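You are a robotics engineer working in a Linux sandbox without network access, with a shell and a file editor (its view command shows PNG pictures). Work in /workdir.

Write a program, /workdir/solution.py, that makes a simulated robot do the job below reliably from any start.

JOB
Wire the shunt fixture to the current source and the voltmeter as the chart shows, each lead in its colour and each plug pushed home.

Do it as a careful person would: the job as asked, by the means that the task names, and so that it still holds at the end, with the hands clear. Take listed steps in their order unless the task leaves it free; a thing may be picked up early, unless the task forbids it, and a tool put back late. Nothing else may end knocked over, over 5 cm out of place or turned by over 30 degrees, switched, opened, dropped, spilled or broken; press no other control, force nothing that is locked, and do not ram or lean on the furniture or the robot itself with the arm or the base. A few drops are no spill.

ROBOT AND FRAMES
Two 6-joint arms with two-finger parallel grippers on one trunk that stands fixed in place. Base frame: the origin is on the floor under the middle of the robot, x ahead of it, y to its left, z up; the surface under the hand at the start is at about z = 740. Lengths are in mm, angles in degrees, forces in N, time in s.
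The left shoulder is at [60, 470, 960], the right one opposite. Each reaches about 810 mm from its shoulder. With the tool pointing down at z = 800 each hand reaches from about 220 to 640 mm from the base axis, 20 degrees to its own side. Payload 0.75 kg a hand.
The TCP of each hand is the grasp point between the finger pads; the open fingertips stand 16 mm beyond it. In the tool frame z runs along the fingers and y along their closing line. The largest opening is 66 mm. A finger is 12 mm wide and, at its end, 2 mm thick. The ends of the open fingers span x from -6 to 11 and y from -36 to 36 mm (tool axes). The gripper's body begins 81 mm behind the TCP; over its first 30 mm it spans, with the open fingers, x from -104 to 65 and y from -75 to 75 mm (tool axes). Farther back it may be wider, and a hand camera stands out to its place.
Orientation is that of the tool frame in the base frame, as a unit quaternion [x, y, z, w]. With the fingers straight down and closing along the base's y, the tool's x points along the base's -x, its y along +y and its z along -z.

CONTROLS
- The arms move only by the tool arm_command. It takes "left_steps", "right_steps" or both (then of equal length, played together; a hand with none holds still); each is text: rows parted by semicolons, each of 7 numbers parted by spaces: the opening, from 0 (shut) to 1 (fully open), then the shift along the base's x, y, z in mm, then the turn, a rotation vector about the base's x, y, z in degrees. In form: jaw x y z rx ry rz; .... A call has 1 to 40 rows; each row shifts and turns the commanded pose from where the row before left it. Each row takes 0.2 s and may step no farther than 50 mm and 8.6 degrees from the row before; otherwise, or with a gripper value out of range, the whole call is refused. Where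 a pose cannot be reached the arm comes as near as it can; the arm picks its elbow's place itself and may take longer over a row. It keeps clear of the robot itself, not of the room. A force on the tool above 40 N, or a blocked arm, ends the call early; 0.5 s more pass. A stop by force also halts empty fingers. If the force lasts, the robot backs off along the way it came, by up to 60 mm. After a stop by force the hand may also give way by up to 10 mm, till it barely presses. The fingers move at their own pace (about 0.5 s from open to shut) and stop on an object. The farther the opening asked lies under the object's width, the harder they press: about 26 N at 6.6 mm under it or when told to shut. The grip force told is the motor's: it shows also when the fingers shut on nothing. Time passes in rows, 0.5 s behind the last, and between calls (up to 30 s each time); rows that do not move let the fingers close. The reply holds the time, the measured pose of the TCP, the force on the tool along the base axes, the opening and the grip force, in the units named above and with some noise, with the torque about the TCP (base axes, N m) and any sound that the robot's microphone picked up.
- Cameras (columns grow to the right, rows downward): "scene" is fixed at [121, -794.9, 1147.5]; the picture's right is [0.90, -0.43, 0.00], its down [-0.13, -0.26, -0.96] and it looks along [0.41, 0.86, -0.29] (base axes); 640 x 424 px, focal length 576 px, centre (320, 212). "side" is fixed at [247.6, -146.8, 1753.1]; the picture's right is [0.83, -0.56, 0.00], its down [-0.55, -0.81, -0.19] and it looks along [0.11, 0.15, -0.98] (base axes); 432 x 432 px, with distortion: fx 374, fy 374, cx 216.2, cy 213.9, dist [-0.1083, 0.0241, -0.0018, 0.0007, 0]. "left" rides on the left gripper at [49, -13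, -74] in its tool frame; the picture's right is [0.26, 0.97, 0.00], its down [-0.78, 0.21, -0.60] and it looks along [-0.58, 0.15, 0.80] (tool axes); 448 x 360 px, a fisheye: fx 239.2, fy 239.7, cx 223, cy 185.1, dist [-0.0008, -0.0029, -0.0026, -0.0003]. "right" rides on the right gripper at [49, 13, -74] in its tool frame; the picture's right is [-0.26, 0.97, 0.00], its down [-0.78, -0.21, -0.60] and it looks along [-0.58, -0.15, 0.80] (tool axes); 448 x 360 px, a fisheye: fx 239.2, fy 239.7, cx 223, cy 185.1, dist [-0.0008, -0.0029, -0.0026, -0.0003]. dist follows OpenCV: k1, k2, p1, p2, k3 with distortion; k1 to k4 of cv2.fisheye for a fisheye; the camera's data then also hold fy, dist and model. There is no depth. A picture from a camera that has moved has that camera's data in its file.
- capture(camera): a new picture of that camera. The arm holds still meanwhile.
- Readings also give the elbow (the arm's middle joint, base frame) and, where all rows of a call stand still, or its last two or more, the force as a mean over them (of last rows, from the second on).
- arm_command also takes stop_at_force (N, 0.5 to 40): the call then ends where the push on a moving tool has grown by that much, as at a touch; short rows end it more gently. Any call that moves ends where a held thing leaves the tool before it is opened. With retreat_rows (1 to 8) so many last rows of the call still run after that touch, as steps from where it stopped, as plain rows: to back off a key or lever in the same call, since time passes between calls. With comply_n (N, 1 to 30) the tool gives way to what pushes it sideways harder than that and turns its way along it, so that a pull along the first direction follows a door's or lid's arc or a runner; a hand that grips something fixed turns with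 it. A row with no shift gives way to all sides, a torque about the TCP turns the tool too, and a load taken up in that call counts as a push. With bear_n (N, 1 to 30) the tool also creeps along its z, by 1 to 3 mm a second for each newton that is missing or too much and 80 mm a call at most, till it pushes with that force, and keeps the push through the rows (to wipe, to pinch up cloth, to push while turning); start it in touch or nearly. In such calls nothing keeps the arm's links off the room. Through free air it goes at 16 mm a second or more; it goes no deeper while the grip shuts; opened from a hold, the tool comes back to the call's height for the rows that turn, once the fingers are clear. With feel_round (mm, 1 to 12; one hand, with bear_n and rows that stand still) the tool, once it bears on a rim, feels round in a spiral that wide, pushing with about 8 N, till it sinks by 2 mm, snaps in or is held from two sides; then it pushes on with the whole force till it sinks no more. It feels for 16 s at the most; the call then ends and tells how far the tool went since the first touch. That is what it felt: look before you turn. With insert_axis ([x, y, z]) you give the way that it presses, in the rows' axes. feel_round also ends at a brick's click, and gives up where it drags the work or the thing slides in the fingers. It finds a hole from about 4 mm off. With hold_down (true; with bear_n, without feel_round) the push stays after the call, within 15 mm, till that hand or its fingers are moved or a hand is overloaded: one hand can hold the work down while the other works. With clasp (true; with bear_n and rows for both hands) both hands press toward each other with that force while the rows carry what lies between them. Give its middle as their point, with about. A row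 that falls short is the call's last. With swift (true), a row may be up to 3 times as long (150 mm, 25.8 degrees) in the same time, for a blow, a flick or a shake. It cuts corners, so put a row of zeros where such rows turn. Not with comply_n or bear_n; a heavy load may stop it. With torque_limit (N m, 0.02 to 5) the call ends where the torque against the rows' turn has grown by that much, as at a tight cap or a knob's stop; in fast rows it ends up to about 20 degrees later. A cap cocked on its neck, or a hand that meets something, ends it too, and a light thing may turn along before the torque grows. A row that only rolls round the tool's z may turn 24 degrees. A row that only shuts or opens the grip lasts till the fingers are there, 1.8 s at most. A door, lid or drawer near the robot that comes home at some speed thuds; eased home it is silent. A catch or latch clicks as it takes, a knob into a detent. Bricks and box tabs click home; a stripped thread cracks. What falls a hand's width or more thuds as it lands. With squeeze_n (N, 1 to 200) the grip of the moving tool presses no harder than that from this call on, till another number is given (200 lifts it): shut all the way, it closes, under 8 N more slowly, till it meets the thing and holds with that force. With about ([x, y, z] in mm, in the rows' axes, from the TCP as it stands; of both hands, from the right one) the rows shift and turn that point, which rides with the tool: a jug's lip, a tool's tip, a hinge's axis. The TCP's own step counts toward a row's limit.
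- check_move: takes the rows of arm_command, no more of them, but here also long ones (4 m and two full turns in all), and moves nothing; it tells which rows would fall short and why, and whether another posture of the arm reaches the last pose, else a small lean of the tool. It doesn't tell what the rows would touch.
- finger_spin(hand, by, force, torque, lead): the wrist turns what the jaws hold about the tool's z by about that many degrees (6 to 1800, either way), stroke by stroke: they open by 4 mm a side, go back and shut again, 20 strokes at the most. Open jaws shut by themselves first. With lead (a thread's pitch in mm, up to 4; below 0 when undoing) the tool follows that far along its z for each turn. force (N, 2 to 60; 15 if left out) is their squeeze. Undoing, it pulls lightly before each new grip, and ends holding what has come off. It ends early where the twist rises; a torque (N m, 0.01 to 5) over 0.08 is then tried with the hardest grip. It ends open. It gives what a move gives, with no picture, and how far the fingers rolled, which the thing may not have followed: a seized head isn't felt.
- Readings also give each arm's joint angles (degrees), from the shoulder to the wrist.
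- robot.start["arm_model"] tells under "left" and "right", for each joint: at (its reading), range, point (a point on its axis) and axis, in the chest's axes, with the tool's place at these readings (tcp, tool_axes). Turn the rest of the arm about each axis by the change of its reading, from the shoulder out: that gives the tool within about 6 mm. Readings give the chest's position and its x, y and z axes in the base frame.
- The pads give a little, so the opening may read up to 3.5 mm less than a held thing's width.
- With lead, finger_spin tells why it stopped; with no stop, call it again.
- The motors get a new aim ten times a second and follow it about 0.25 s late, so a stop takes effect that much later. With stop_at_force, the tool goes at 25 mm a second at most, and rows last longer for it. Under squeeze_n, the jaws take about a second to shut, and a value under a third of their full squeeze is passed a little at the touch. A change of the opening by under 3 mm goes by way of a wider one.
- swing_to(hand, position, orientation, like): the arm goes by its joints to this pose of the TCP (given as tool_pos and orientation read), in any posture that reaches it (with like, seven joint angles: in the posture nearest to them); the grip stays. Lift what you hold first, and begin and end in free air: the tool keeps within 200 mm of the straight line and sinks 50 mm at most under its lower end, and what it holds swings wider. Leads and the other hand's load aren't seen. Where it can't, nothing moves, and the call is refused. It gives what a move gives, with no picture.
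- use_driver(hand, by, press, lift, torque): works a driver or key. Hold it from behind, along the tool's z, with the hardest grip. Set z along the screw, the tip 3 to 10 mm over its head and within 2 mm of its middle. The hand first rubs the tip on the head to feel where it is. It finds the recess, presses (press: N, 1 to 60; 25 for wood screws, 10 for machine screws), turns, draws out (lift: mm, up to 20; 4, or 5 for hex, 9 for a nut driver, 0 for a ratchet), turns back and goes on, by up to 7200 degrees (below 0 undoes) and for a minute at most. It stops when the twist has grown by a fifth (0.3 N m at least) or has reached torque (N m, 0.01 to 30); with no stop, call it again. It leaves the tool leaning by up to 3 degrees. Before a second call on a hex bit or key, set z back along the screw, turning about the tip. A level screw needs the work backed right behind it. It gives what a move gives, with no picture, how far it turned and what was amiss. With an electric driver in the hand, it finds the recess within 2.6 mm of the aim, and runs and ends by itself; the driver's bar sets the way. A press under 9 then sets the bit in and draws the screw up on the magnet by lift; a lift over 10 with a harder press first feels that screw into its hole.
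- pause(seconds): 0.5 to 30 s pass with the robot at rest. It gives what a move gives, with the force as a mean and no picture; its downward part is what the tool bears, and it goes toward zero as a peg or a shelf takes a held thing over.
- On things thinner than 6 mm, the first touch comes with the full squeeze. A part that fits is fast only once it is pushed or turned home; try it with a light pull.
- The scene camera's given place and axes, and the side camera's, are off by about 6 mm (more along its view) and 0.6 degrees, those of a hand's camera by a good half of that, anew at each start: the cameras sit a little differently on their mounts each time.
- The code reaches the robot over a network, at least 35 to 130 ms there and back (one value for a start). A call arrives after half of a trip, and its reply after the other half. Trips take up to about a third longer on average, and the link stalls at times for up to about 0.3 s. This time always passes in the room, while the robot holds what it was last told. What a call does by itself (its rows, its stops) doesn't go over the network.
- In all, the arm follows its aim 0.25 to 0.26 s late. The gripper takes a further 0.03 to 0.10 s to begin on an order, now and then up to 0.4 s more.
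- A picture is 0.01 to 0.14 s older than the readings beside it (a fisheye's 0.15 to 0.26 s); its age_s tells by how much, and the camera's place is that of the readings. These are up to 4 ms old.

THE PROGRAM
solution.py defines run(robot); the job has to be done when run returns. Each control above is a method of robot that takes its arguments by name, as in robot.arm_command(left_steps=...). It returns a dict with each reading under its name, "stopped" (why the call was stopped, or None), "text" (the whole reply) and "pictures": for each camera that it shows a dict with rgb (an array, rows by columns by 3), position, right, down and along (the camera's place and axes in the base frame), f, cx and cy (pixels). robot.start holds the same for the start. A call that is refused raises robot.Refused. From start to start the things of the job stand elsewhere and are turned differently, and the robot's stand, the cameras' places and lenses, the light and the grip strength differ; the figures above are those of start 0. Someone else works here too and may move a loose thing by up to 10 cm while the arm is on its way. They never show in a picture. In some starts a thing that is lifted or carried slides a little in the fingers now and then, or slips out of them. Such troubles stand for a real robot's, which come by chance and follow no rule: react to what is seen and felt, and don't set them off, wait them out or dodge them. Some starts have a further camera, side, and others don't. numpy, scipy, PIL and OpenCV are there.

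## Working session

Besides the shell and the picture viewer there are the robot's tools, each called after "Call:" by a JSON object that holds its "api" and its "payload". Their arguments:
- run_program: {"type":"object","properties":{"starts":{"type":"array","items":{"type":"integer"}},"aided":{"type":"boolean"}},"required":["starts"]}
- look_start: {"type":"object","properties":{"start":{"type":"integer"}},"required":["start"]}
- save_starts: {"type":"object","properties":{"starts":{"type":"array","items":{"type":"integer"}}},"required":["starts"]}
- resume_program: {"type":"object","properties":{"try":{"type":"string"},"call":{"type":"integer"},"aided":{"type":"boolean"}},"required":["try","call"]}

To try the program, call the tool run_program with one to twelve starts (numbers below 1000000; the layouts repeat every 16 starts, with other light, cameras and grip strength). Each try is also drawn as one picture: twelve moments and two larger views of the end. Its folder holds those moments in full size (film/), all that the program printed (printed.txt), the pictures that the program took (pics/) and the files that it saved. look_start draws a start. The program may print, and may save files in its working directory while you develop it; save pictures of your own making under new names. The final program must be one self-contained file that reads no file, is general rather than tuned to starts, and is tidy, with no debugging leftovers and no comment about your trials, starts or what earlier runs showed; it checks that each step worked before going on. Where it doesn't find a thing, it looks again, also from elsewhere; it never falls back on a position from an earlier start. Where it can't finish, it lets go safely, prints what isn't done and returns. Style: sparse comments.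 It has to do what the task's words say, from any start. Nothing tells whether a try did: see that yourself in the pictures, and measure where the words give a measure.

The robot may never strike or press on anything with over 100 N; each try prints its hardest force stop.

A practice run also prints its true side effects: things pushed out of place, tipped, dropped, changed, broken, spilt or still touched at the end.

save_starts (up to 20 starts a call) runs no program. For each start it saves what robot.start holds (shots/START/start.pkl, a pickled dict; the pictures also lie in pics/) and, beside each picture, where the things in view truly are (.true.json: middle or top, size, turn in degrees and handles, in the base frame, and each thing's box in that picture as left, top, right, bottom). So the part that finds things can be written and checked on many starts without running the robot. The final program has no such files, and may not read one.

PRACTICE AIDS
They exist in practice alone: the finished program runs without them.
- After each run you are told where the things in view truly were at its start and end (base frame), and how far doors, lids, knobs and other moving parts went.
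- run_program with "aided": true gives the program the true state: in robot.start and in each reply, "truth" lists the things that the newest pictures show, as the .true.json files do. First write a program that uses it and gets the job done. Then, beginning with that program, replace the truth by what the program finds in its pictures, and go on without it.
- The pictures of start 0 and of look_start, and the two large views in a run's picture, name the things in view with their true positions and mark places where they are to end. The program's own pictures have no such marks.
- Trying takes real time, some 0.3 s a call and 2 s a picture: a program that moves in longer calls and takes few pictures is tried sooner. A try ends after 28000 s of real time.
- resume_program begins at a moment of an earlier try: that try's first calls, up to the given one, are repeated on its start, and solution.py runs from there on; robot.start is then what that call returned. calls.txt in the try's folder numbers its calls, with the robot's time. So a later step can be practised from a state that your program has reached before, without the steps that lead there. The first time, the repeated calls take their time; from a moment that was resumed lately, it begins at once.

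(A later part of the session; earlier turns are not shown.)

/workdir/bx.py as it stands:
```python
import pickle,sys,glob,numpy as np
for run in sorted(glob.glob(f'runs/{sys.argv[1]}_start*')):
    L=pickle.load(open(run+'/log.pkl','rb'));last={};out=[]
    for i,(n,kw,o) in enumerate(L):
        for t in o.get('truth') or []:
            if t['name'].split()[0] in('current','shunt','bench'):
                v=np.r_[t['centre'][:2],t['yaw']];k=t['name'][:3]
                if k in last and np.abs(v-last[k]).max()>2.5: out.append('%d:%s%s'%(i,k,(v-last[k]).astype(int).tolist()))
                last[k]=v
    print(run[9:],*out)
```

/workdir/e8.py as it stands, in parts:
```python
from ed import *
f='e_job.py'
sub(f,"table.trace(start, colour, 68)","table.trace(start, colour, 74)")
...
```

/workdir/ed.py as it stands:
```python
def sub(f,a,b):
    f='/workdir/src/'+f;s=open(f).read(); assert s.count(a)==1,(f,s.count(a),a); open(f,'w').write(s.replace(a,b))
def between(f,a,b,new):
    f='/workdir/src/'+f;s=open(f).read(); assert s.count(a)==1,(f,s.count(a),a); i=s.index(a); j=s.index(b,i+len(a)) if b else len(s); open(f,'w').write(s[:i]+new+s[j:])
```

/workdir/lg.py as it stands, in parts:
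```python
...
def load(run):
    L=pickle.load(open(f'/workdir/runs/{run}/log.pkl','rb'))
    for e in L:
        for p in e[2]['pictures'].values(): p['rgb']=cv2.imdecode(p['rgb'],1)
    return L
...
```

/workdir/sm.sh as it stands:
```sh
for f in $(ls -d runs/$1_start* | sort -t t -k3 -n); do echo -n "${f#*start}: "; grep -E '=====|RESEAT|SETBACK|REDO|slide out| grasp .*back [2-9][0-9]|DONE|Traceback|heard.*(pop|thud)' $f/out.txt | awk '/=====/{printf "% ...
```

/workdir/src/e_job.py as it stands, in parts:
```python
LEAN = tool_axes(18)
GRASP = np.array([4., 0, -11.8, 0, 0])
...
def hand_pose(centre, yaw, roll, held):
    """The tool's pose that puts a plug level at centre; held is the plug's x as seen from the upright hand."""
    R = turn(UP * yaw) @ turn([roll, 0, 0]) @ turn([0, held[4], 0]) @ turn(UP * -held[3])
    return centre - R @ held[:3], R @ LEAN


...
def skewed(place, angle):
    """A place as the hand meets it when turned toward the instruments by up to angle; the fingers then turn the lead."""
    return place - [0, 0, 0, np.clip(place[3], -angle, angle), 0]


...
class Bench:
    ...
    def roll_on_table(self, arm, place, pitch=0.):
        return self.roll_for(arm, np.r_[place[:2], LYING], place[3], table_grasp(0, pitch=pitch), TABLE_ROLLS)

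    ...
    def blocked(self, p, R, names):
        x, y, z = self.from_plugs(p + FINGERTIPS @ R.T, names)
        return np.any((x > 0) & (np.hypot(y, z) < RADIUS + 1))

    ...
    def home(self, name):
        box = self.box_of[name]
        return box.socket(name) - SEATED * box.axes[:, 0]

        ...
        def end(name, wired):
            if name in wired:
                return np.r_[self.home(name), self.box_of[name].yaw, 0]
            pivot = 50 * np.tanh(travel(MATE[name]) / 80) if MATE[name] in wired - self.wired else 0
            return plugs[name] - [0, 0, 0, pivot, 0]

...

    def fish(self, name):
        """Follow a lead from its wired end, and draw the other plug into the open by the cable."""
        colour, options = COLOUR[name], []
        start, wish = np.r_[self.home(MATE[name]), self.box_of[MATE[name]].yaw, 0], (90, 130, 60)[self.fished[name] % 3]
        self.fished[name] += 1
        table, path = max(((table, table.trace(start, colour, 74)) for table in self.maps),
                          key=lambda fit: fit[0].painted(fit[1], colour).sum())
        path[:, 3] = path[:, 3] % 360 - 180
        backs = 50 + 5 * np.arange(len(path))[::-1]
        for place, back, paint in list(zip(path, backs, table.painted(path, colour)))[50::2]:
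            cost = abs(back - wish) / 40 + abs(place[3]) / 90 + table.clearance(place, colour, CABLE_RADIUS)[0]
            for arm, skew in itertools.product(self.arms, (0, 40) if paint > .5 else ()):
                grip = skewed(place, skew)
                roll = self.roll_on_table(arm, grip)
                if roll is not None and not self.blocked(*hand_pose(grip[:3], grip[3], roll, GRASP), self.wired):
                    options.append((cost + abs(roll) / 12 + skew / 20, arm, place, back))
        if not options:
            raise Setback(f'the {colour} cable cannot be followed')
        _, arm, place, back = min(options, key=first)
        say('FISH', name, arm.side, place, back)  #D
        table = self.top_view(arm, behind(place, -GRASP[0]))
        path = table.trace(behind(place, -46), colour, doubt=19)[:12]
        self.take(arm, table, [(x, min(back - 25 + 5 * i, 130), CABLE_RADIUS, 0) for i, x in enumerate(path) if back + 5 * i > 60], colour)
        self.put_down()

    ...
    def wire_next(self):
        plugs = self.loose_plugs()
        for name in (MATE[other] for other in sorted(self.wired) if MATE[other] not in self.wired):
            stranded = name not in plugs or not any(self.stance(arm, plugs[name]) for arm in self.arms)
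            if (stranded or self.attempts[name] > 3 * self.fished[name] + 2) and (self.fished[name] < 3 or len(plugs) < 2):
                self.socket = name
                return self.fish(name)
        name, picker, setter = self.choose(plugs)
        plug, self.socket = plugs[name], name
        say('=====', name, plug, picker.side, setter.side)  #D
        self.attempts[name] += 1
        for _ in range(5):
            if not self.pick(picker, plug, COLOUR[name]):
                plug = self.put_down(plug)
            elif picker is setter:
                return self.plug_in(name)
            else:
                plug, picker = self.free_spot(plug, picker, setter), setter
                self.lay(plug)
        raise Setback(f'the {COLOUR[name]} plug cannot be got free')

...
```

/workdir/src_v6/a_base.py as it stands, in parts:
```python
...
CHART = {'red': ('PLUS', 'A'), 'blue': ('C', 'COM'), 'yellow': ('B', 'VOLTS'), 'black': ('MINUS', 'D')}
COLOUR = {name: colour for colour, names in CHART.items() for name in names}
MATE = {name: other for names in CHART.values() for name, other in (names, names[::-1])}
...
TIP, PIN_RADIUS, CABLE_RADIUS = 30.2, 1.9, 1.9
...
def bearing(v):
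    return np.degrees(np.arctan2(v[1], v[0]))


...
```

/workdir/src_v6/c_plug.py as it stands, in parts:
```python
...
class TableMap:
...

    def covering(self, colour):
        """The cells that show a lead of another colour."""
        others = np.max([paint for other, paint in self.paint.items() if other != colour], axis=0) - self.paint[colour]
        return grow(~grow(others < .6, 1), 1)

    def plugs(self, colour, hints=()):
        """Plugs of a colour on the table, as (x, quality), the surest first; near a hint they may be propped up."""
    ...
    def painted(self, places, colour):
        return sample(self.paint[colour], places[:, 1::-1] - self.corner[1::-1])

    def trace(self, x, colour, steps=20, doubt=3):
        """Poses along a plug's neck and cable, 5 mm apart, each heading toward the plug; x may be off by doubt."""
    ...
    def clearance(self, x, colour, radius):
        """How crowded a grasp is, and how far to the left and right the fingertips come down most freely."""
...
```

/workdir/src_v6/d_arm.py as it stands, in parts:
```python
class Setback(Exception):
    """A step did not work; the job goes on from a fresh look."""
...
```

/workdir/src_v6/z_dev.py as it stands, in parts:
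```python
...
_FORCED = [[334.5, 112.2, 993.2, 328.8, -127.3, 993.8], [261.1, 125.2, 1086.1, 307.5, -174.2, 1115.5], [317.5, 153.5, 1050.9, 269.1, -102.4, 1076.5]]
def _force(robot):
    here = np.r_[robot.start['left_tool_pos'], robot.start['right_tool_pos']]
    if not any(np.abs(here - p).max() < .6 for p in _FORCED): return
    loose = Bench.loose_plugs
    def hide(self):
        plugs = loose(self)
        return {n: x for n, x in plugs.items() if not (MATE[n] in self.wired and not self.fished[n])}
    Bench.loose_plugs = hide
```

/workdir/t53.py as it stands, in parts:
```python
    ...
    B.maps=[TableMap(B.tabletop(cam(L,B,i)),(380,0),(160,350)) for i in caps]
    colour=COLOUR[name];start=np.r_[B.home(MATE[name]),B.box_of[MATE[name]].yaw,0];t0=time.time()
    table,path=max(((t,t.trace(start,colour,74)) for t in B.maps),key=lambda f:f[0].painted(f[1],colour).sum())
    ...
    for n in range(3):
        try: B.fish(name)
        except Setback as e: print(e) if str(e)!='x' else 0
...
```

View /workdir/v/a.png

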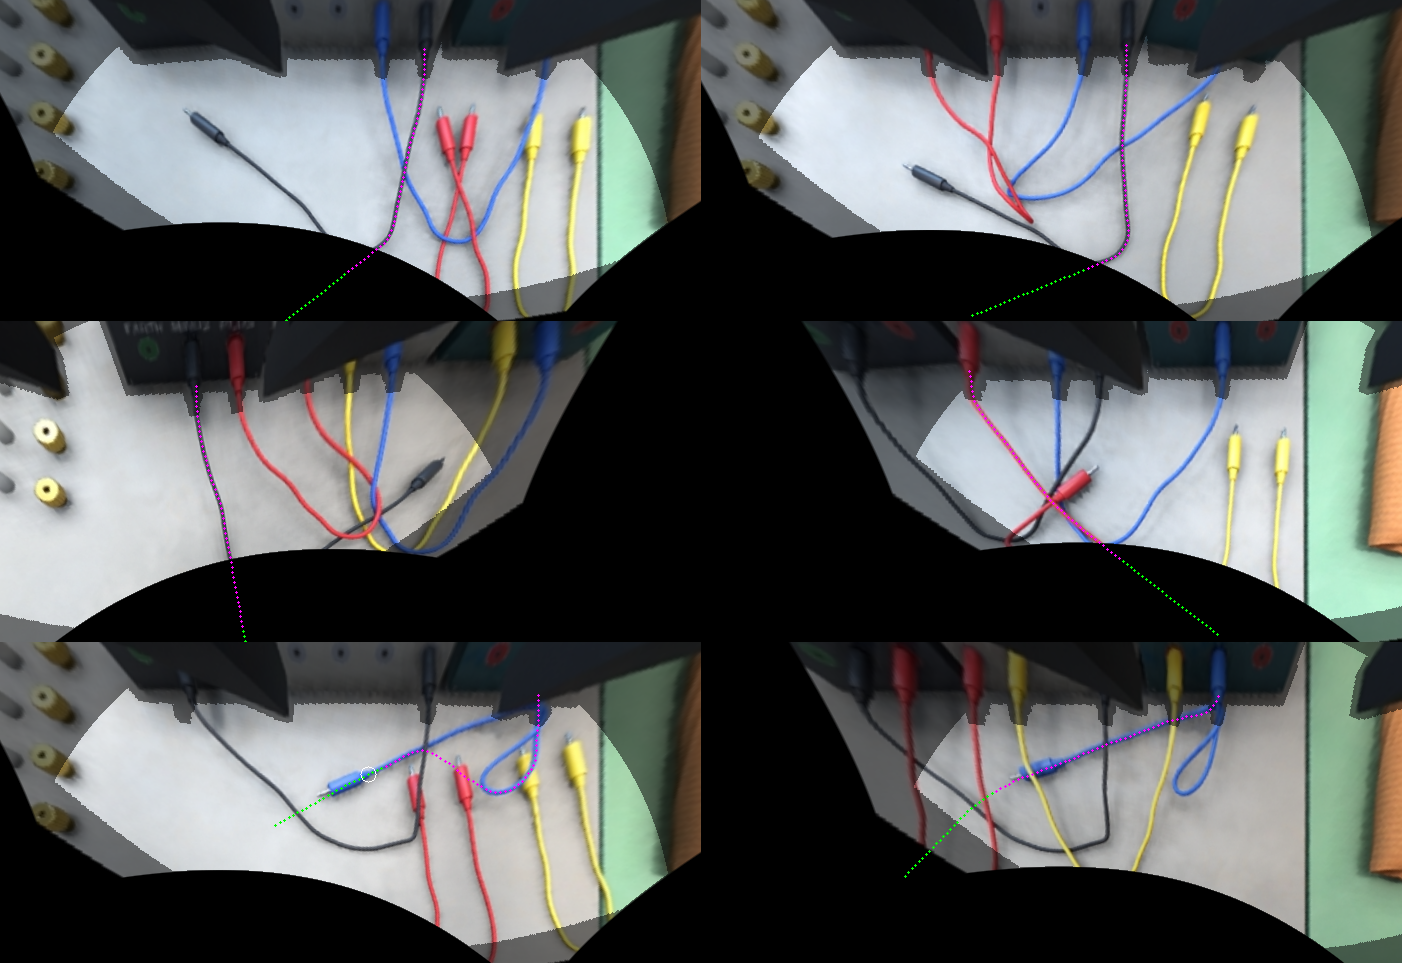

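```bash
cd /workdir && python3 - <<'E'
from ed import *
f='e_job.py'
between(f,'''    def fish(self, name):''','''        if not options:
            raise Setback(f'the {colour} cable cannot''','''    def cable_before(self, name, plug):
        """A top view and the last stretch of a cable in it, followed from its plug or, if that is hidden, from its wired end."""
        start, steps = (np.r_[self.home(MATE[name]), self.box_of[MATE[name]].yaw, 0], 74) if plug is None else (plug, 24)
        tables = [table.joined(self.maps) for table in self.maps]
        table, path = max(((table, table.trace(start, COLOUR[name], steps)) for table in tables),
                          key=lambda fit: fit[0].painted(fit[1], COLOUR[name]).sum())
        if plug is not None:
            return table, zip(path[8:], 61 + 5 * np.arange(17))
        path[:, 3] = path[:, 3] % 360 - 180
        return table, zip(path[:49:-1], 50 + 5 * np.arange(25))

    def fish(self, name, plug):
        """Draw the loose plug of a half-wired lead into the open by its cable."""
        colour, options, wish = COLOUR[name], [], (90, 130, 60)[self.fished[name] % 3]
        self.fished[name] += 1
        table, stretch = self.cable_before(name, plug)
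        for place, back in stretch:
            cost = abs(back - wish) / 40 + abs(place[3]) / 90 + table.clearance(place, colour, CABLE_RADIUS)[0]
            for arm, skew in itertools.product(self.arms, (0, 40) if table.painted(place[None], colour)[0] > .5 else ()):
                grip = skewed(place, skew)
                roll = self.roll_on_table(arm, grip)
                if roll is not None and not self.blocked(*hand_pose(grip[:3], grip[3], roll, GRASP), self.wired):
                    options.append((cost + abs(roll) / 12 + skew / 20, arm, place, back))
''')
sub(f,'''                return self.fish(name)''','''                return self.fish(name, plugs.get(name))''')
sub('c_plug.py','''    def covering(self, colour):''','''    def joined(self, others):
        """A copy in which what this view misses is filled in from the others."""
        whole = copy.copy(self)
        for other in others:
            whole.paint = {colour: np.where(whole.seen, whole.paint[colour], other.paint[colour]) for colour in CHART}
            whole.taken, whole.seen = np.where(whole.seen, whole.taken, other.taken), whole.seen | other.seen
        return whole

    def covering(self, colour):''')
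between('z_dev.py','''    loose = Bench.loose_plugs''',None,'''    best = Bench.best_grasp
    least = 15 if np.abs(here - _FORCED[0]).max() < .6 else 30
    def skewing(self, arm, table, places, colour):
        yaw = places[0][0][3]
        if abs(yaw) < least + 10: return best(self, arm, table, places, colour)
        self.blocked = lambda p, R, names: abs(bearing((R @ LEAN.T)[:, 0]) - yaw) < least or Bench.blocked(self, p, R, names)
        try: return best(self, arm, table, places[:3], colour)
        finally: del self.blocked
    Bench.best_grasp = skewing
''')
E
python3 build.py; sed -i 's/try: B.fish(name)/try: B.fish(name,P)/; s/    colour=COLOUR\[name\];start/    P=([x for m in B.maps for x,q in m.plugs(COLOUR[name]) if q>.6]+[None])[0]\n    colour=COLOUR[name];start/' t53.py; python3 t53.py
```

```text
1680 lines
016_start0 3 2.750976085662842 35.943665
016_start8 3 3.1834635734558105 39.514565
016_start26 3 2.9846954345703125 30.0
016_start0 3 2.97082781791687 39.0
016_start9 3 3.295464515686035 41.746834
016_start9 3 2.866805076599121 35.952606
```

View /workdir/v/a.png

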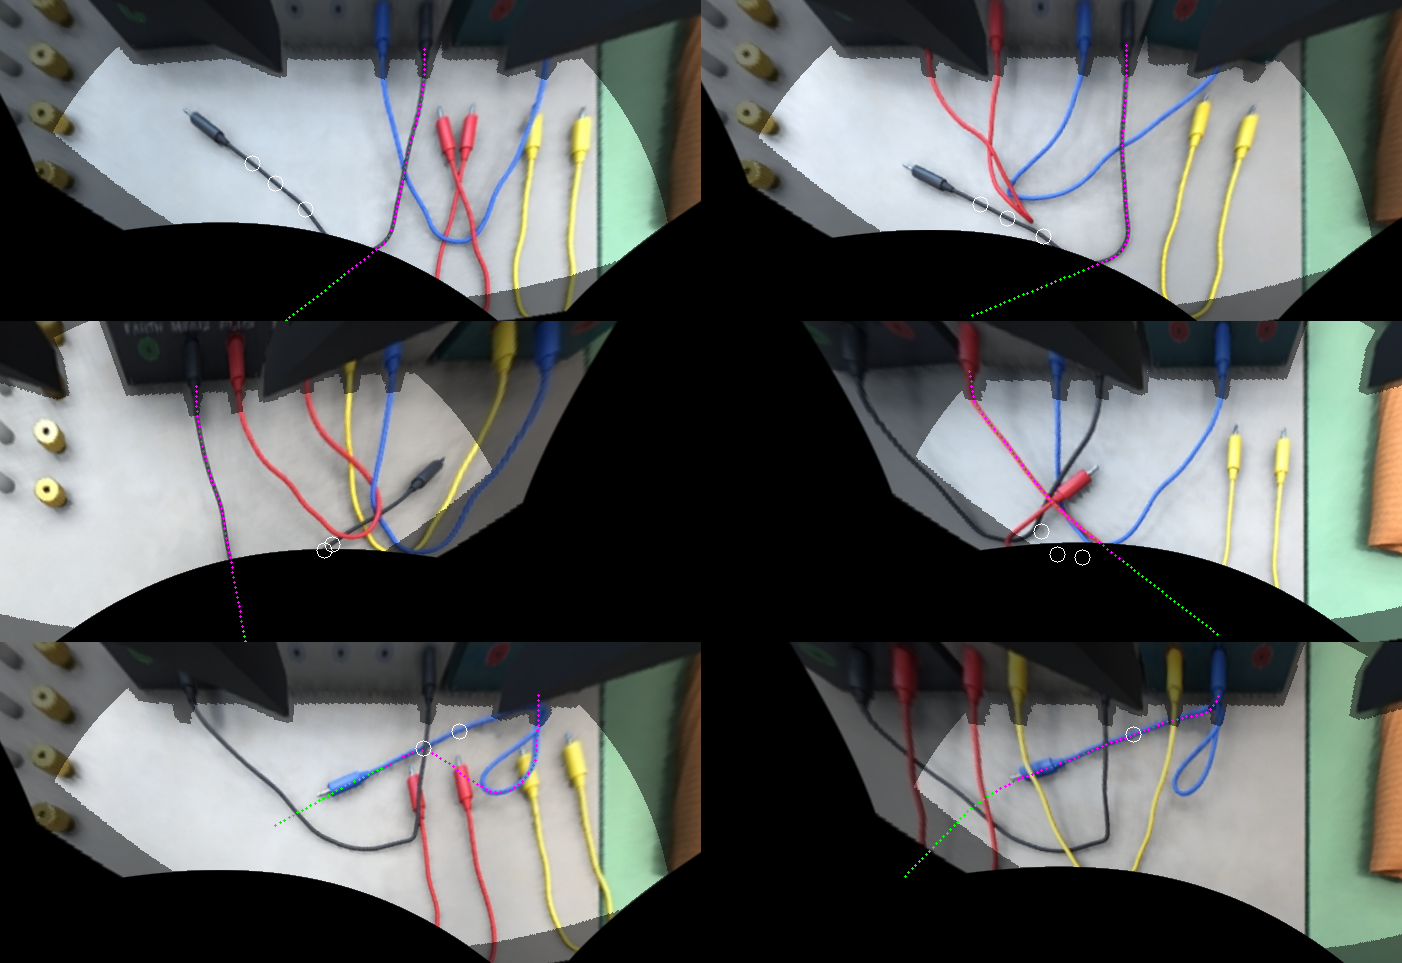

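Call:
{"api": "run_program", "payload": {"starts": [54,41,55,36,37,27,17,31,29,0,3,8], "aided": true}}

```text
start 54: the program ran to its end; ended at 967 s after 512 calls; force stops 0; side effects: none; picture: runs/017_start54/film.png
truly, at the start (base frame, mm): red patch lead middle [261.0, -40.0, 743.0]; red banana plug middle [375.0, -11.0, 746.0], turned -88.0 degrees; red banana plug middle [377.0, -59.0, 746.0], turned -88.0 degrees; black patch lead middle [225.0, 128.0, 742.0]; black banana plug middle [341.0, 146.0, 746.0], turned -93.0 degrees; black banana plug middle [339.0, 99.0, 746.0], turned -93.0 degrees; yellow patch lead middle [291.0, -146.0, 743.0]; yellow banana plug middle [405.0, -175.0, 746.0], turned -116.0 degrees; yellow banana plug middle [384.0, -218.0, 746.0], turned -116.0 degrees; blue patch lead middle [313.0, 65.0, 743.0]; blue banana plug middle [429.0, 90.0, 746.0], turned -91.0 degrees; blue banana plug middle [428.0, 42.0, 746.0], turned -91.0 degrees; current source middle [553.0, 145.0, 787.0], turned -90.0 degrees; brass thumb nut middle [365.0, 287.0, 750.0], turned -90.0 degrees; brass thumb nut middle [420.0, 287.0, 750.0], turned -90.0 degrees; shunt fixture middle [553.0, -10.0, 797.0], turned -90.0 degrees
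truly, at the end (base frame, mm): red patch lead middle [378.0, 103.0, 757.0]; red banana plug middle [484.0, 107.0, 776.0], turned -90.0 degrees; red banana plug middle [483.0, 47.0, 776.0], turned -90.0 degrees; black patch lead middle [384.0, 35.0, 757.0]; black banana plug middle [484.0, 145.0, 776.0], turned -89.0 degrees; black banana plug middle [484.0, -67.0, 776.0], turned -91.0 degrees; yellow patch lead middle [373.0, -58.0, 760.0]; yellow banana plug middle [484.0, 9.0, 776.0], turned -90.0 degrees; yellow banana plug middle [484.0, -127.0, 776.0], turned -90.0 degrees; blue patch lead middle [373.0, -99.0, 758.0]; blue banana plug middle [483.0, -29.0, 776.0], turned -90.0 degrees; blue banana plug middle [484.0, -165.0, 776.0], turned -90.0 degrees; brass thumb nut middle [365.0, 287.0, 750.0], turned -90.0 degrees; steel pillar middle [380.0, 340.0, 752.0], turned -90.0 degrees; brass thumb nut middle [420.0, 287.0, 750.0], turned -90.0 degrees; steel pillar middle [430.0, 340.0, 752.0], turned -90.0 degrees
Trying again: the red lead is caught on the way
All eight plugs are home.

start 41: the program ran to its end; ended at 882 s after 481 calls; force stops 0; side effects: none; picture: runs/017_start41/film.png
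truly, at the start (base frame, mm): red patch lead middle [288.0, -112.0, 743.0]; red banana plug middle [396.0, -65.0, 746.0], turned -79.0 degrees; red banana plug middle [406.0, -113.0, 746.0], turned -79.0 degrees; black patch lead middle [250.0, 174.0, 743.0]; black banana plug middle [366.0, 155.0, 746.0], turned -111.0 degrees; black banana plug middle [349.0, 110.0, 746.0], turned -111.0 degrees; yellow patch lead middle [312.0, -228.0, 743.0]; yellow banana plug middle [418.0, -177.0, 746.0], turned -76.0 degrees; yellow banana plug middle [429.0, -224.0, 746.0], turned -76.0 degrees; blue patch lead middle [319.0, 63.0, 743.0]; blue banana plug middle [435.0, 86.0, 746.0], turned -91.0 degrees; blue banana plug middle [434.0, 38.0, 746.0], turned -91.0 degrees; bench voltmeter middle [553.0, -165.0, 787.0], turned -90.0 degrees; brass thumb nut middle [365.0, 287.0, 750.0], turned -90.0 degrees; current source middle [553.0, 145.0, 787.0], turned -90.0 degrees; brass thumb nut middle [420.0, 287.0, 750.0], turned -90.0 degrees
truly, at the end (base frame, mm): red patch lead middle [372.0, 63.0, 757.0]; red banana plug middle [484.0, 107.0, 776.0], turned -90.0 degrees; red banana plug middle [484.0, 47.0, 776.0], turned -90.0 degrees; black patch lead middle [383.0, 39.0, 759.0]; black banana plug middle [484.0, 145.0, 776.0], turned -90.0 degrees; black banana plug middle [484.0, -67.0, 776.0], turned -91.0 degrees; yellow patch lead middle [373.0, -57.0, 761.0]; yellow banana plug middle [483.0, 9.0, 776.0], turned -90.0 degrees; yellow banana plug middle [484.0, -127.0, 776.0], turned -90.0 degrees; blue patch lead middle [374.0, -85.0, 758.0]; blue banana plug middle [484.0, -29.0, 776.0], turned -90.0 degrees; blue banana plug middle [484.0, -165.0, 776.0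], turned -91.0 degrees; brass thumb nut middle [365.0, 287.0, 750.0], turned -90.0 degrees; steel pillar middle [380.0, 340.0, 752.0], turned -90.0 degrees; brass thumb nut middle [420.0, 287.0, 750.0], turned -90.0 degrees; steel pillar middle [430.0, 340.0, 752.0], turned -90.0 degrees
All eight plugs are home.

start 55: the program ran to its end; ended at 1033 s after 562 calls; force stops 0; side effects: none; picture: runs/017_start55/film.png
truly, at the start (base frame, mm): red patch lead middle [324.0, -110.0, 743.0]; red banana plug middle [434.0, -69.0, 746.0], turned -81.0 degrees; red banana plug middle [442.0, -116.0, 746.0], turned -81.0 degrees; black patch lead middle [270.0, 154.0, 743.0]; black banana plug middle [377.0, 202.0, 746.0], turned -78.0 degrees; black banana plug middle [387.0, 155.0, 746.0], turned -78.0 degrees; yellow patch lead middle [363.0, -211.0, 743.0]; yellow banana plug middle [467.0, -156.0, 746.0], turned -74.0 degrees; yellow banana plug middle [480.0, -202.0, 746.0], turned -74.0 degrees; blue patch lead middle [302.0, 42.0, 743.0]; blue banana plug middle [419.0, 30.0, 746.0], turned -108.0 degrees; blue banana plug middle [404.0, -16.0, 746.0], turned -108.0 degrees; current source middle [537.0, 150.0, 787.0], turned -87.0 degrees; brass thumb nut middle [365.0, 287.0, 750.0], turned -90.0 degrees; shunt fixture middle [553.0, -10.0, 797.0], turned -90.0 degrees; brass thumb nut middle [420.0, 287.0, 750.0], turned -90.0 degrees
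truly, at the end (base frame, mm): red patch lead middle [364.0, 66.0, 757.0]; red banana plug middle [470.0, 108.0, 776.0], turned -87.0 degrees; red banana plug middle [483.0, 47.0, 776.0], turned -90.0 degrees; black patch lead middle [375.0, 34.0, 762.0]; black banana plug middle [468.0, 146.0, 775.0], turned -87.0 degrees; black banana plug middle [484.0, -67.0, 776.0], turned -91.0 degrees; yellow patch lead middle [393.0, -72.0, 756.0]; yellow banana plug middle [484.0, 9.0, 776.0], turned -90.0 degrees; yellow banana plug middle [515.0, -133.0, 776.0], turned -89.0 degrees; blue patch lead middle [403.0, -113.0, 762.0]; blue banana plug middle [516.0, -171.0, 776.0], turned -90.0 degrees; blue banana plug middle [483.0, -29.0, 776.0], turned -90.0 degrees; brass thumb nut middle [365.0, 287.0, 750.0], turned -90.0 degrees; steel pillar middle [380.0, 340.0, 752.0], turned -90.0 degrees; brass thumb nut middle [420.0, 287.0, 750.0], turned -90.0 degrees; steel pillar middle [430.0, 340.0, 752.0], turned -90.0 degrees
Trying again: the fingers did not close on the lead alone
All eight plugs are home.

start 36: the program ran to its end; ended at 1007 s after 562 calls; force stops 0; side effects: none; picture: runs/017_start36/film.png
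truly, at the start (base frame, mm): red patch lead middle [332.0, -68.0, 744.0]; red banana plug middle [448.0, -90.0, 746.0], turned -115.0 degrees; red banana plug middle [430.0, -131.0, 746.0], turned -113.0 degrees; black patch lead middle [314.0, 103.0, 743.0]; black banana plug middle [429.0, 126.0, 746.0], turned -91.0 degrees; black banana plug middle [428.0, 78.0, 746.0], turned -91.0 degrees; yellow patch lead middle [287.0, -204.0, 743.0]; yellow banana plug middle [404.0, -214.0, 746.0], turned -107.0 degrees; yellow banana plug middle [391.0, -260.0, 746.0], turned -107.0 degrees; blue patch lead middle [281.0, -70.0, 743.0]; blue banana plug middle [369.0, 8.0, 747.0], turned -62.0 degrees; blue banana plug middle [397.0, -38.0, 746.0], turned -64.0 degrees; brass thumb nut middle [365.0, 237.0, 750.0], turned -90.0 degrees; current source middle [540.0, 97.0, 787.0], turned -88.0 degrees; brass thumb nut middle [420.0, 237.0, 750.0], turned -90.0 degrees; brass thumb nut middle [475.0, 237.0, 750.0], turned -90.0 degrees
truly, at the end (base frame, mm): red patch lead middle [414.0, -36.0, 768.0]; red banana plug middle [473.0, 56.0, 776.0], turned -87.0 degrees; red banana plug middle [483.0, -4.0, 776.0], turned -90.0 degrees; black patch lead middle [378.0, -16.0, 759.0]; black banana plug middle [471.0, 95.0, 776.0], turned -88.0 degrees; black banana plug middle [484.0, -118.0, 776.0], turned -90.0 degrees; yellow patch lead middle [374.0, -108.0, 755.0]; yellow banana plug middle [484.0, -42.0, 776.0], turned -89.0 degrees; yellow banana plug middle [484.0, -177.0, 776.0], turned -90.0 degrees; blue patch lead middle [408.0, -133.0, 759.0]; blue banana plug middle [484.0, -215.0, 776.0], turned -90.0 degrees; blue banana plug middle [485.0, -80.0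, 776.0], turned -90.0 degrees; brass thumb nut middle [365.0, 237.0, 750.0], turned -90.0 degrees; steel pillar middle [380.0, 290.0, 752.0], turned -90.0 degrees; red test board middle [310.0, 360.0, 748.0], turned -94.0 degrees; white retaining cap middle [250.0, 389.0, 748.0], turned -90.0 degrees
All eight plugs are home.

start 37: the program ran to its end; ended at 903 s after 518 calls; force stops 0; side effects: none; picture: runs/017_start37/film.png
truly, at the start (base frame, mm): red patch lead middle [273.0, -87.0, 743.0]; red banana plug middle [375.0, -29.0, 746.0], turned -72.0 degrees; red banana plug middle [390.0, -74.0, 746.0], turned -72.0 degrees; black patch lead middle [316.0, 132.0, 743.0]; black banana plug middle [428.0, 169.0, 746.0], turned -83.0 degrees; black banana plug middle [433.0, 121.0, 746.0], turned -83.0 degrees; yellow patch lead middle [278.0, -164.0, 743.0]; yellow banana plug middle [391.0, -132.0, 746.0], turned -86.0 degrees; yellow banana plug middle [394.0, -180.0, 746.0], turned -86.0 degrees; blue patch lead middle [331.0, 21.0, 743.0]; blue banana plug middle [439.0, 70.0, 746.0], turned -78.0 degrees; blue banana plug middle [449.0, 23.0, 746.0], turned -78.0 degrees; brass thumb nut middle [365.0, 287.0, 750.0], turned -90.0 degrees; brass thumb nut middle [420.0, 287.0, 750.0], turned -90.0 degrees; bench voltmeter middle [553.0, -165.0, 787.0], turned -90.0 degrees; current source middle [548.0, 148.0, 787.0], turned -88.0 degrees
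truly, at the end (base frame, mm): red patch lead middle [373.0, 57.0, 753.0]; red banana plug middle [480.0, 107.0, 776.0], turned -87.0 degrees; red banana plug middle [484.0, 47.0, 776.0], turned -90.0 degrees; black patch lead middle [380.0, 35.0, 759.0]; black banana plug middle [478.0, 145.0, 775.0], turned -87.0 degrees; black banana plug middle [484.0, -67.0, 776.0], turned -91.0 degrees; yellow patch lead middle [374.0, -55.0, 760.0]; yellow banana plug middle [484.0, 9.0, 776.0], turned -91.0 degrees; yellow banana plug middle [485.0, -126.0, 776.0], turned -91.0 degrees; blue patch lead middle [392.0, -55.0, 759.0]; blue banana plug middle [484.0, -29.0, 776.0], turned -90.0 degrees; blue banana plug middle [485.0, -164.0, 776.0], turned -92.0 degrees; brass thumb nut middle [365.0, 287.0, 750.0], turned -90.0 degrees; steel pillar middle [380.0, 340.0, 752.0], turned -90.0 degrees; brass thumb nut middle [420.0, 287.0, 750.0], turned -90.0 degrees; steel pillar middle [430.0, 340.0, 752.0], turned -90.0 degrees
All eight plugs are home.

start 27: the program ran to its end; ended at 859 s after 484 calls; force stops 0; side effects: none; picture: runs/017_start27/film.png
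truly, at the start (base frame, mm): red patch lead middle [321.0, -34.0, 743.0]; red banana plug middle [438.0, -12.0, 746.0], turned -92.0 degrees; red banana plug middle [435.0, -60.0, 746.0], turned -92.0 degrees; black patch lead middle [320.0, 128.0, 743.0]; black banana plug middle [404.0, 211.0, 746.0], turned -57.0 degrees; black banana plug middle [430.0, 170.0, 746.0], turned -57.0 degrees; yellow patch lead middle [315.0, -157.0, 743.0]; yellow banana plug middle [428.0, -123.0, 746.0], turned -85.0 degrees; yellow banana plug middle [432.0, -171.0, 746.0], turned -85.0 degrees; blue patch lead middle [299.0, 40.0, 743.0]; blue banana plug middle [405.0, 93.0, 746.0], turned -74.0 degrees; blue banana plug middle [417.0, 46.0, 746.0], turned -74.0 degrees; bench voltmeter middle [553.0, -165.0, 787.0], turned -90.0 degrees; shunt fixture middle [553.0, -10.0, 797.0], turned -90.0 degrees; brass thumb nut middle [365.0, 287.0, 750.0], turned -90.0 degrees; current source middle [549.0, 152.0, 787.0], turned -85.0 degrees
truly, at the end (base frame, mm): red patch lead middle [390.0, 29.0, 765.0]; red banana plug middle [483.0, 108.0, 776.0], turned -85.0 degrees; red banana plug middle [484.0, 47.0, 776.0], turned -90.0 degrees; black patch lead middle [381.0, 26.0, 761.0]; black banana plug middle [480.0, 146.0, 776.0], turned -85.0 degrees; black banana plug middle [483.0, -67.0, 776.0], turned -91.0 degrees; yellow patch lead middle [374.0, -57.0, 757.0]; yellow banana plug middle [484.0, 9.0, 776.0], turned -90.0 degrees; yellow banana plug middle [483.0, -127.0, 776.0], turned -90.0 degrees; blue patch lead middle [373.0, -89.0, 760.0]; blue banana plug middle [484.0, -29.0, 776.0], turned -90.0 degrees; blue banana plug middle [483.0, -165.0, 776.0],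 turned -90.0 degrees; brass thumb nut middle [365.0, 287.0, 750.0], turned -90.0 degrees; steel pillar middle [380.0, 340.0, 752.0], turned -90.0 degrees; brass thumb nut middle [420.0, 287.0, 750.0], turned -90.0 degrees; red test board middle [310.0, 410.0, 748.0], turned -94.0 degrees
All eight plugs are home.

start 17: the program ran to its end; ended at 1056 s after 582 calls; force stops 0; side effects: none; picture: runs/017_start17/film.png
truly, at the start (base frame, mm): red patch lead middle [313.0, -40.0, 745.0]; red banana plug middle [430.0, -49.0, 746.0], turned -107.0 degrees; red banana plug middle [418.0, -94.0, 746.0], turned -105.0 degrees; black patch lead middle [294.0, 112.0, 743.0]; black banana plug middle [379.0, 194.0, 746.0], turned -58.0 degrees; black banana plug middle [404.0, 154.0, 746.0], turned -58.0 degrees; yellow patch lead middle [230.0, -181.0, 743.0]; yellow banana plug middle [332.0, -123.0, 746.0], turned -72.0 degrees; yellow banana plug middle [347.0, -168.0, 746.0], turned -72.0 degrees; blue patch lead middle [292.0, 2.0, 743.0]; blue banana plug middle [399.0, 58.0, 746.0], turned -68.0 degrees; blue banana plug middle [394.0, 41.0, 746.0], turned -59.0 degrees; bench voltmeter middle [553.0, -165.0, 787.0], turned -90.0 degrees; shunt fixture middle [553.0, -10.0, 797.0], turned -90.0 degrees; current source middle [548.0, 155.0, 787.0], turned -82.0 degrees; brass thumb nut middle [365.0, 287.0, 750.0], turned -90.0 degrees
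truly, at the end (base frame, mm): red patch lead middle [371.0, 71.0, 759.0]; red banana plug middle [486.0, 107.0, 776.0], turned -82.0 degrees; red banana plug middle [483.0, 47.0, 776.0], turned -90.0 degrees; black patch lead middle [380.0, 36.0, 759.0]; black banana plug middle [480.0, 144.0, 776.0], turned -81.0 degrees; black banana plug middle [484.0, -67.0, 775.0], turned -90.0 degrees; yellow patch lead middle [374.0, -58.0, 757.0]; yellow banana plug middle [484.0, 9.0, 776.0], turned -90.0 degrees; yellow banana plug middle [484.0, -127.0, 776.0], turned -90.0 degrees; blue patch lead middle [373.0, -97.0, 759.0]; blue banana plug middle [484.0, -29.0, 776.0], turned -90.0 degrees; blue banana plug middle [484.0, -165.0, 776.0], turned -90.0 degrees; brass thumb nut middle [365.0, 287.0, 750.0], turned -90.0 degrees; steel pillar middle [380.0, 340.0, 752.0], turned -90.0 degrees; brass thumb nut middle [420.0, 287.0, 750.0], turned -90.0 degrees; red test board middle [310.0, 410.0, 748.0], turned -94.0 degrees
Trying again: the black plug cannot be made out in the hand
All eight plugs are home.

start 31: the program ran to its end; ended at 896 s after 495 calls; force stops 0; side effects: none; picture: runs/017_start31/film.png
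truly, at the start (base frame, mm): red patch lead middle [329.0, -58.0, 743.0]; red banana plug middle [440.0, -18.0, 746.0], turned -82.0 degrees; red banana plug middle [447.0, -65.0, 746.0], turned -82.0 degrees; black patch lead middle [327.0, 240.0, 743.0]; black banana plug middle [444.0, 227.0, 746.0], turned -108.0 degrees; black banana plug middle [429.0, 181.0, 746.0], turned -108.0 degrees; yellow patch lead middle [290.0, -160.0, 743.0]; yellow banana plug middle [408.0, -165.0, 746.0], turned -104.0 degrees; yellow banana plug middle [396.0, -211.0, 746.0], turned -104.0 degrees; blue patch lead middle [270.0, 62.0, 743.0]; blue banana plug middle [386.0, 81.0, 746.0], turned -93.0 degrees; blue banana plug middle [384.0, 33.0, 746.0], turned -93.0 degrees; current source middle [553.0, 145.0, 787.0], turned -90.0 degrees; brass thumb nut middle [365.0, 287.0, 750.0], turned -90.0 degrees; brass thumb nut middle [420.0, 287.0, 750.0], turned -90.0 degrees; shunt fixture middle [553.0, -10.0, 797.0], turned -90.0 degrees
truly, at the end (base frame, mm): red patch lead middle [389.0, 33.0, 766.0]; red banana plug middle [484.0, 107.0, 776.0], turned -90.0 degrees; red banana plug middle [484.0, 48.0, 776.0], turned -90.0 degrees; black patch lead middle [383.0, 27.0, 762.0]; black banana plug middle [483.0, 144.0, 776.0], turned -88.0 degrees; black banana plug middle [483.0, -66.0, 776.0], turned -91.0 degrees; yellow patch lead middle [376.0, -56.0, 757.0]; yellow banana plug middle [485.0, 10.0, 776.0], turned -90.0 degrees; yellow banana plug middle [487.0, -127.0, 776.0], turned -93.0 degrees; blue patch lead middle [375.0, -85.0, 760.0]; blue banana plug middle [484.0, -28.0, 776.0], turned -90.0 degrees; blue banana plug middle [485.0, -164.0, 776.0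], turned -93.0 degrees; brass thumb nut middle [365.0, 287.0, 750.0], turned -90.0 degrees; steel pillar middle [380.0, 340.0, 752.0], turned -90.0 degrees; brass thumb nut middle [420.0, 287.0, 750.0], turned -90.0 degrees; steel pillar middle [430.0, 340.0, 752.0], turned -90.0 degrees
All eight plugs are home.

start 29: the program ran to its end; ended at 901 s after 488 calls; force stops 0; side effects: none; picture: runs/017_start29/film.png
truly, at the start (base frame, mm): red patch lead middle [290.0, -36.0, 743.0]; red banana plug middle [408.0, -29.0, 746.0], turned -98.0 degrees; red banana plug middle [401.0, -77.0, 746.0], turned -98.0 degrees; black patch lead middle [267.0, 152.0, 743.0]; black banana plug middle [379.0, 188.0, 746.0], turned -84.0 degrees; black banana plug middle [384.0, 140.0, 746.0], turned -84.0 degrees; yellow patch lead middle [288.0, -137.0, 743.0]; yellow banana plug middle [401.0, -169.0, 746.0], turned -118.0 degrees; yellow banana plug middle [378.0, -211.0, 746.0], turned -118.0 degrees; blue patch lead middle [263.0, 54.0, 743.0]; blue banana plug middle [381.0, 56.0, 746.0], turned -101.0 degrees; blue banana plug middle [372.0, 9.0, 746.0], turned -101.0 degrees; brass thumb nut middle [365.0, 287.0, 750.0], turned -90.0 degrees; brass thumb nut middle [420.0, 287.0, 750.0], turned -90.0 degrees; current source middle [553.0, 145.0, 787.0], turned -90.0 degrees; bench voltmeter middle [565.0, -167.0, 787.0], turned -91.0 degrees
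truly, at the end (base frame, mm): red patch lead middle [371.0, 76.0, 758.0]; red banana plug middle [484.0, 107.0, 776.0], turned -90.0 degrees; red banana plug middle [484.0, 47.0, 776.0], turned -90.0 degrees; black patch lead middle [382.0, 37.0, 763.0]; black banana plug middle [484.0, 145.0, 776.0], turned -89.0 degrees; black banana plug middle [484.0, -67.0, 776.0], turned -90.0 degrees; yellow patch lead middle [379.0, -60.0, 762.0]; yellow banana plug middle [484.0, 9.0, 776.0], turned -90.0 degrees; yellow banana plug middle [495.0, -127.0, 776.0], turned -92.0 degrees; blue patch lead middle [379.0, -100.0, 758.0]; blue banana plug middle [483.0, -29.0, 776.0], turned -90.0 degrees; blue banana plug middle [496.0, -165.0, 776.0], turned -92.0 degrees; brass thumb nut middle [365.0, 287.0, 750.0], turned -90.0 degrees; steel pillar middle [380.0, 340.0, 752.0], turned -90.0 degrees; brass thumb nut middle [420.0, 287.0, 750.0], turned -90.0 degrees; red test board middle [310.0, 410.0, 748.0], turned -94.0 degrees
All eight plugs are home.

start 0: the program ran to its end; ended at 866 s after 485 calls; force stops 0; side effects: none; picture: runs/017_start0/film.png
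truly, at the start (base frame, mm): red patch lead middle [325.0, -21.0, 747.0]; red banana plug middle [426.0, -59.0, 747.0], turned 75.0 degrees; red banana plug middle [423.0, -87.0, 746.0], turned 54.0 degrees; black patch lead middle [329.0, 148.0, 743.0]; black banana plug middle [446.0, 165.0, 746.0], turned -94.0 degrees; black banana plug middle [443.0, 117.0, 746.0], turned -94.0 degrees; yellow patch lead middle [295.0, -201.0, 743.0]; yellow banana plug middle [412.0, -185.0, 746.0], turned -94.0 degrees; yellow banana plug middle [408.0, -233.0, 746.0], turned -94.0 degrees; blue patch lead middle [332.0, 6.0, 744.0]; blue banana plug middle [448.0, 34.0, 746.0], turned -88.0 degrees; blue banana plug middle [447.0, -14.0, 746.0], turned -91.0 degrees; brass thumb nut middle [365.0, 287.0, 750.0], turned -90.0 degrees; current source middle [554.0, 153.0, 787.0], turned -86.0 degrees; brass thumb nut middle [420.0, 287.0, 750.0], turned -90.0 degrees; bench voltmeter middle [554.0, -170.0, 787.0], turned -89.0 degrees
truly, at the end (base frame, mm): red patch lead middle [380.0, 51.0, 758.0]; red banana plug middle [488.0, 110.0, 776.0], turned -86.0 degrees; red banana plug middle [483.0, 47.0, 776.0], turned -90.0 degrees; black patch lead middle [388.0, 47.0, 757.0]; black banana plug middle [485.0, 148.0, 776.0], turned -86.0 degrees; black banana plug middle [483.0, -67.0, 776.0], turned -91.0 degrees; yellow patch lead middle [374.0, -58.0, 761.0]; yellow banana plug middle [484.0, 9.0, 776.0], turned -90.0 degrees; yellow banana plug middle [484.0, -133.0, 776.0], turned -90.0 degrees; blue patch lead middle [385.0, -70.0, 759.0]; blue banana plug middle [484.0, -29.0, 776.0], turned -90.0 degrees; blue banana plug middle [485.0, -171.0, 776.0],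 turned -90.0 degrees; brass thumb nut middle [365.0, 287.0, 750.0], turned -90.0 degrees; steel pillar middle [380.0, 340.0, 752.0], turned -90.0 degrees; brass thumb nut middle [420.0, 287.0, 750.0], turned -90.0 degrees; steel pillar middle [430.0, 340.0, 752.0], turned -90.0 degrees
All eight plugs are home.

start 3: the program ran to its end; ended at 936 s after 503 calls; force stops 0; side effects: none; picture: runs/017_start3/film.png
truly, at the start (base frame, mm): red patch lead middle [294.0, -80.0, 743.0]; red banana plug middle [402.0, -34.0, 746.0], turned -79.0 degrees; red banana plug middle [412.0, -81.0, 746.0], turned -79.0 degrees; black patch lead middle [284.0, 187.0, 743.0]; black banana plug middle [401.0, 181.0, 746.0], turned -105.0 degrees; black banana plug middle [389.0, 134.0, 746.0], turned -105.0 degrees; yellow patch lead middle [328.0, -200.0, 743.0]; yellow banana plug middle [445.0, -184.0, 746.0], turned -94.0 degrees; yellow banana plug middle [441.0, -232.0, 746.0], turned -94.0 degrees; blue patch lead middle [290.0, 80.0, 743.0]; blue banana plug middle [406.0, 60.0, 746.0], turned -112.0 degrees; blue banana plug middle [388.0, 15.0, 746.0], turned -112.0 degrees; brass thumb nut middle [365.0, 287.0, 750.0], turned -90.0 degrees; brass thumb nut middle [420.0, 287.0, 750.0], turned -90.0 degrees; bench voltmeter middle [553.0, -165.0, 787.0], turned -90.0 degrees; steel pillar middle [380.0, 340.0, 752.0], turned -90.0 degrees
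truly, at the end (base frame, mm): red patch lead middle [370.0, 84.0, 759.0]; red banana plug middle [483.0, 114.0, 776.0], turned -90.0 degrees; red banana plug middle [484.0, 47.0, 776.0], turned -90.0 degrees; black patch lead middle [384.0, 40.0, 760.0]; black banana plug middle [482.0, 152.0, 776.0], turned -89.0 degrees; black banana plug middle [484.0, -67.0, 776.0], turned -91.0 degrees; yellow patch lead middle [373.0, -58.0, 758.0]; yellow banana plug middle [483.0, 9.0, 776.0], turned -90.0 degrees; yellow banana plug middle [484.0, -127.0, 776.0], turned -90.0 degrees; blue patch lead middle [373.0, -98.0, 760.0]; blue banana plug middle [483.0, -29.0, 776.0], turned -90.0 degrees; blue banana plug middle [484.0, -165.0, 776.0], turned -90.0 degrees; brass thumb nut middle [365.0, 287.0, 750.0], turned -90.0 degrees; steel pillar middle [380.0, 340.0, 752.0], turned -90.0 degrees; brass thumb nut middle [420.0, 287.0, 750.0], turned -90.0 degrees; steel pillar middle [430.0, 340.0, 752.0], turned -90.0 degrees
All eight plugs are home.

start 8: the program ran to its end; ended at 911 s after 495 calls; force stops 0; side effects: none; picture: runs/017_start8/film.png
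truly, at the start (base frame, mm): red patch lead middle [298.0, -66.0, 743.0]; red banana plug middle [410.0, -30.0, 746.0], turned -83.0 degrees; red banana plug middle [416.0, -77.0, 746.0], turned -84.0 degrees; black patch lead middle [294.0, 213.0, 743.0]; black banana plug middle [410.0, 172.0, 746.0], turned -114.0 degrees; black banana plug middle [377.0, 142.0, 746.0], turned -118.0 degrees; yellow patch lead middle [303.0, -143.0, 743.0]; yellow banana plug middle [421.0, -148.0, 746.0], turned -106.0 degrees; yellow banana plug middle [407.0, -194.0, 746.0], turned -106.0 degrees; blue patch lead middle [328.0, 95.0, 743.0]; blue banana plug middle [443.0, 76.0, 746.0], turned -110.0 degrees; blue banana plug middle [428.0, 30.0, 746.0], turned -113.0 degrees; brass thumb nut middle [365.0, 287.0, 750.0], turned -90.0 degrees; brass thumb nut middle [420.0, 287.0, 750.0], turned -90.0 degrees; current source middle [553.0, 145.0, 787.0], turned -90.0 degrees; steel pillar middle [380.0, 340.0, 752.0], turned -90.0 degrees
truly, at the end (base frame, mm): red patch lead middle [371.0, 80.0, 758.0]; red banana plug middle [484.0, 107.0, 776.0], turned -90.0 degrees; red banana plug middle [484.0, 47.0, 776.0], turned -90.0 degrees; black patch lead middle [383.0, 36.0, 759.0]; black banana plug middle [484.0, 144.0, 776.0], turned -89.0 degrees; black banana plug middle [484.0, -67.0, 776.0], turned -90.0 degrees; yellow patch lead middle [371.0, -61.0, 757.0]; yellow banana plug middle [483.0, 9.0, 776.0], turned -90.0 degrees; yellow banana plug middle [478.0, -134.0, 776.0], turned -89.0 degrees; blue patch lead middle [371.0, -101.0, 760.0]; blue banana plug middle [483.0, -29.0, 776.0], turned -90.0 degrees; blue banana plug middle [478.0, -172.0, 776.0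], turned -89.0 degrees; brass thumb nut middle [365.0, 287.0, 750.0], turned -90.0 degrees; steel pillar middle [380.0, 340.0, 752.0], turned -90.0 degrees; brass thumb nut middle [420.0, 287.0, 750.0], turned -90.0 degrees; red test board middle [310.0, 410.0, 748.0], turned -94.0 degrees
All eight plugs are home.
```

```bash
cd /workdir && bash sm.sh 017; python3 bx.py 017 | awk 'NF>1'; python3 t52.py 017; grep -h 'grasp cost' runs/017_start{0,3,8}/out.txt | awk '{split($6,a,"/"); if (a[1]-a[2]>10 || a[2]-a[1]>10) printf "%s ", $6}'; echo; cat > t54.py <<'E'
import pickle,sys,glob,numpy as np,collections
H=collections.Counter();odd=[]
for run in sorted(sum((glob.glob(f'runs/{r}_start*') for r in sys.argv[1:]),[])):
    L=pickle.load(open(run+'/log.pkl','rb'));box={};pl={}
    for n,kw,o in L:
        for t in o.get('truth') or []:
            if t['name'].split()[0] in('current','shunt','bench'): box[t['name'][:3]]=t
    for n,kw,o in L[-8:]:
        for t in o.get('truth') or []:
            if 'banana' in t['name']: pl[t['name'],round(t['centre'][1]/10)]=t
    for t in pl.values():
        b=min(box.values(),key=lambda b:abs(b['centre'][1]-t['centre'][1]));a=np.radians(b['yaw']+90)
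        d=(np.subtract(t['centre'][:2],b['centre'][:2]))@[np.cos(a),np.sin(a)]+55
        H[round(d)]+=1
        if d<-15.6: odd.append((run[5:],t['name'][:4],round(d,1)))
print(sorted(H.items()),odd)
E
python3 t54.py 016 017
```

```text
0: 48:COM(rr) 99:C(rr) 147:D(lr) 227:MINUS(ll) 272:PLUS(ll) 321:A(rr) 374:B(rr) 427:VOLTS(rr) [483 DONE] 
3: 49:PLUS(ll) 96:A(ll) 144:B(rr) 195:VOLTS(rr) 242:COM(rr) 295:C(rr) 347:D(lr) [421 RESEAT] 446:MINUS(ll) [501 DONE] 
8: 48:PLUS(ll) 94:A(ll) [127 REDO] 157:B(rr) 206:VOLTS(rr) 251:COM(rr) 305:C(rr) 355:D(lr) 436:MINUS(ll) [492 DONE] 
17: 49:PLUS(rl) 126:A(rr) 173:B(rr) 224:VOLTS(rr) 272:COM(rr) 327:C(rr) 375:D(lr) [429 SETBACK] 449:MINUS(ll) 493:D(rr) [524 REDO] [578 DONE] 
27: 47:PLUS(ll) 93:A(ll) 141:B(rr) 187:VOLTS(rr) 232:COM(rr) 286:C(rr) 339:D(lr) 420:MINUS(ll) [481 DONE] 
29: 49:PLUS(ll) 96:A(ll) 144:COM(rr) 192:C(rr) 243:D(lr) 322:MINUS(ll) 369:B(rr) 423:VOLTS(rr) [485 DONE] 
31: 49:PLUS(ll) 96:A(rr) 143:B(rr) 194:VOLTS(rr) 240:COM(rr) 297:C(rr) 352:D(lr) 434:MINUS(ll) [493 DONE] 
36: 62:PLUS(rl) 139:A(rr) 187:B(rr) 240:VOLTS(rr) 289:COM(rr) 349:C(rr) 402:D(lr) 487:MINUS(ll) [559 DONE] 
37: 46:COM(rr) [91 RESEAT] 115:C(rr) 163:PLUS(ll) 215:A(ll) 268:D(lr) 349:MINUS(ll) 397:B(rr) 448:VOLTS(rr) [516 DONE] 
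41: 47:COM(rr) 99:C(rr) 146:D(lr) 225:MINUS(ll) 271:PLUS(ll) 321:A(rr) 370:B(rr) 421:VOLTS(rr) [478 DONE] 
54: 47:COM(rr) 98:C(rr) 146:D(rr) 210:MINUS(ll) 257:PLUS(ll) [283 SETBACK] 306:PLUS(ll) 353:A(ll) 402:B(rr) 453:VOLTS(rr) [510 DONE] 
55: 48:PLUS(rl) 127:A(rr) 175:B(rr) 230:VOLTS(rr) 276:COM(rr) [290 thud] [290 SETBACK] 303:COM(rr) 357:C(rr) 407:D(lr) 491:MINUS(ll) [560 DONE] 
('A', 'second', ('blue',)) 4 2 5 3 2
('B', 'first', ('blue',)) 3 2 3 3
('C', 'second', ('red',)) 7 3 4 5 3 4 5 4
('COM', 'first', ('red',)) 2 3 5
('COM', 'first', ('yellow',)) 1 0E
('PLUS', 'first', ('blue',)) 3 2 1 3
('enclosed', 'first') 2 15NE 3
('enclosed', 'second') 3 2 2 3
('free', 'first') 40 4E 6 6 11 7
('free', 'second') 34 
7/27 31/51 -50/-70 -41/-61 -10/-50 -13/-53 9/49 23/63 -8/-48 -13/-53 2/42 23/63 
[(-79, 1), (-16, 7), (-15, 57), (-14, 123), (-13, 4)] [('016_start20', 'red ', np.float64(-15.7)), ('016_start3', 'blac', np.float64(-16.0)), ('016_start8', 'blue', np.float64(-15.6)), ('016_start9', 'blue', np.float64(-79.0)), ('017_start29', 'yell', np.float64(-15.7)), ('017_start31', 'red ', np.float64(-16.0)), ('017_start36', 'blac', np.float64(-16.0))]
```

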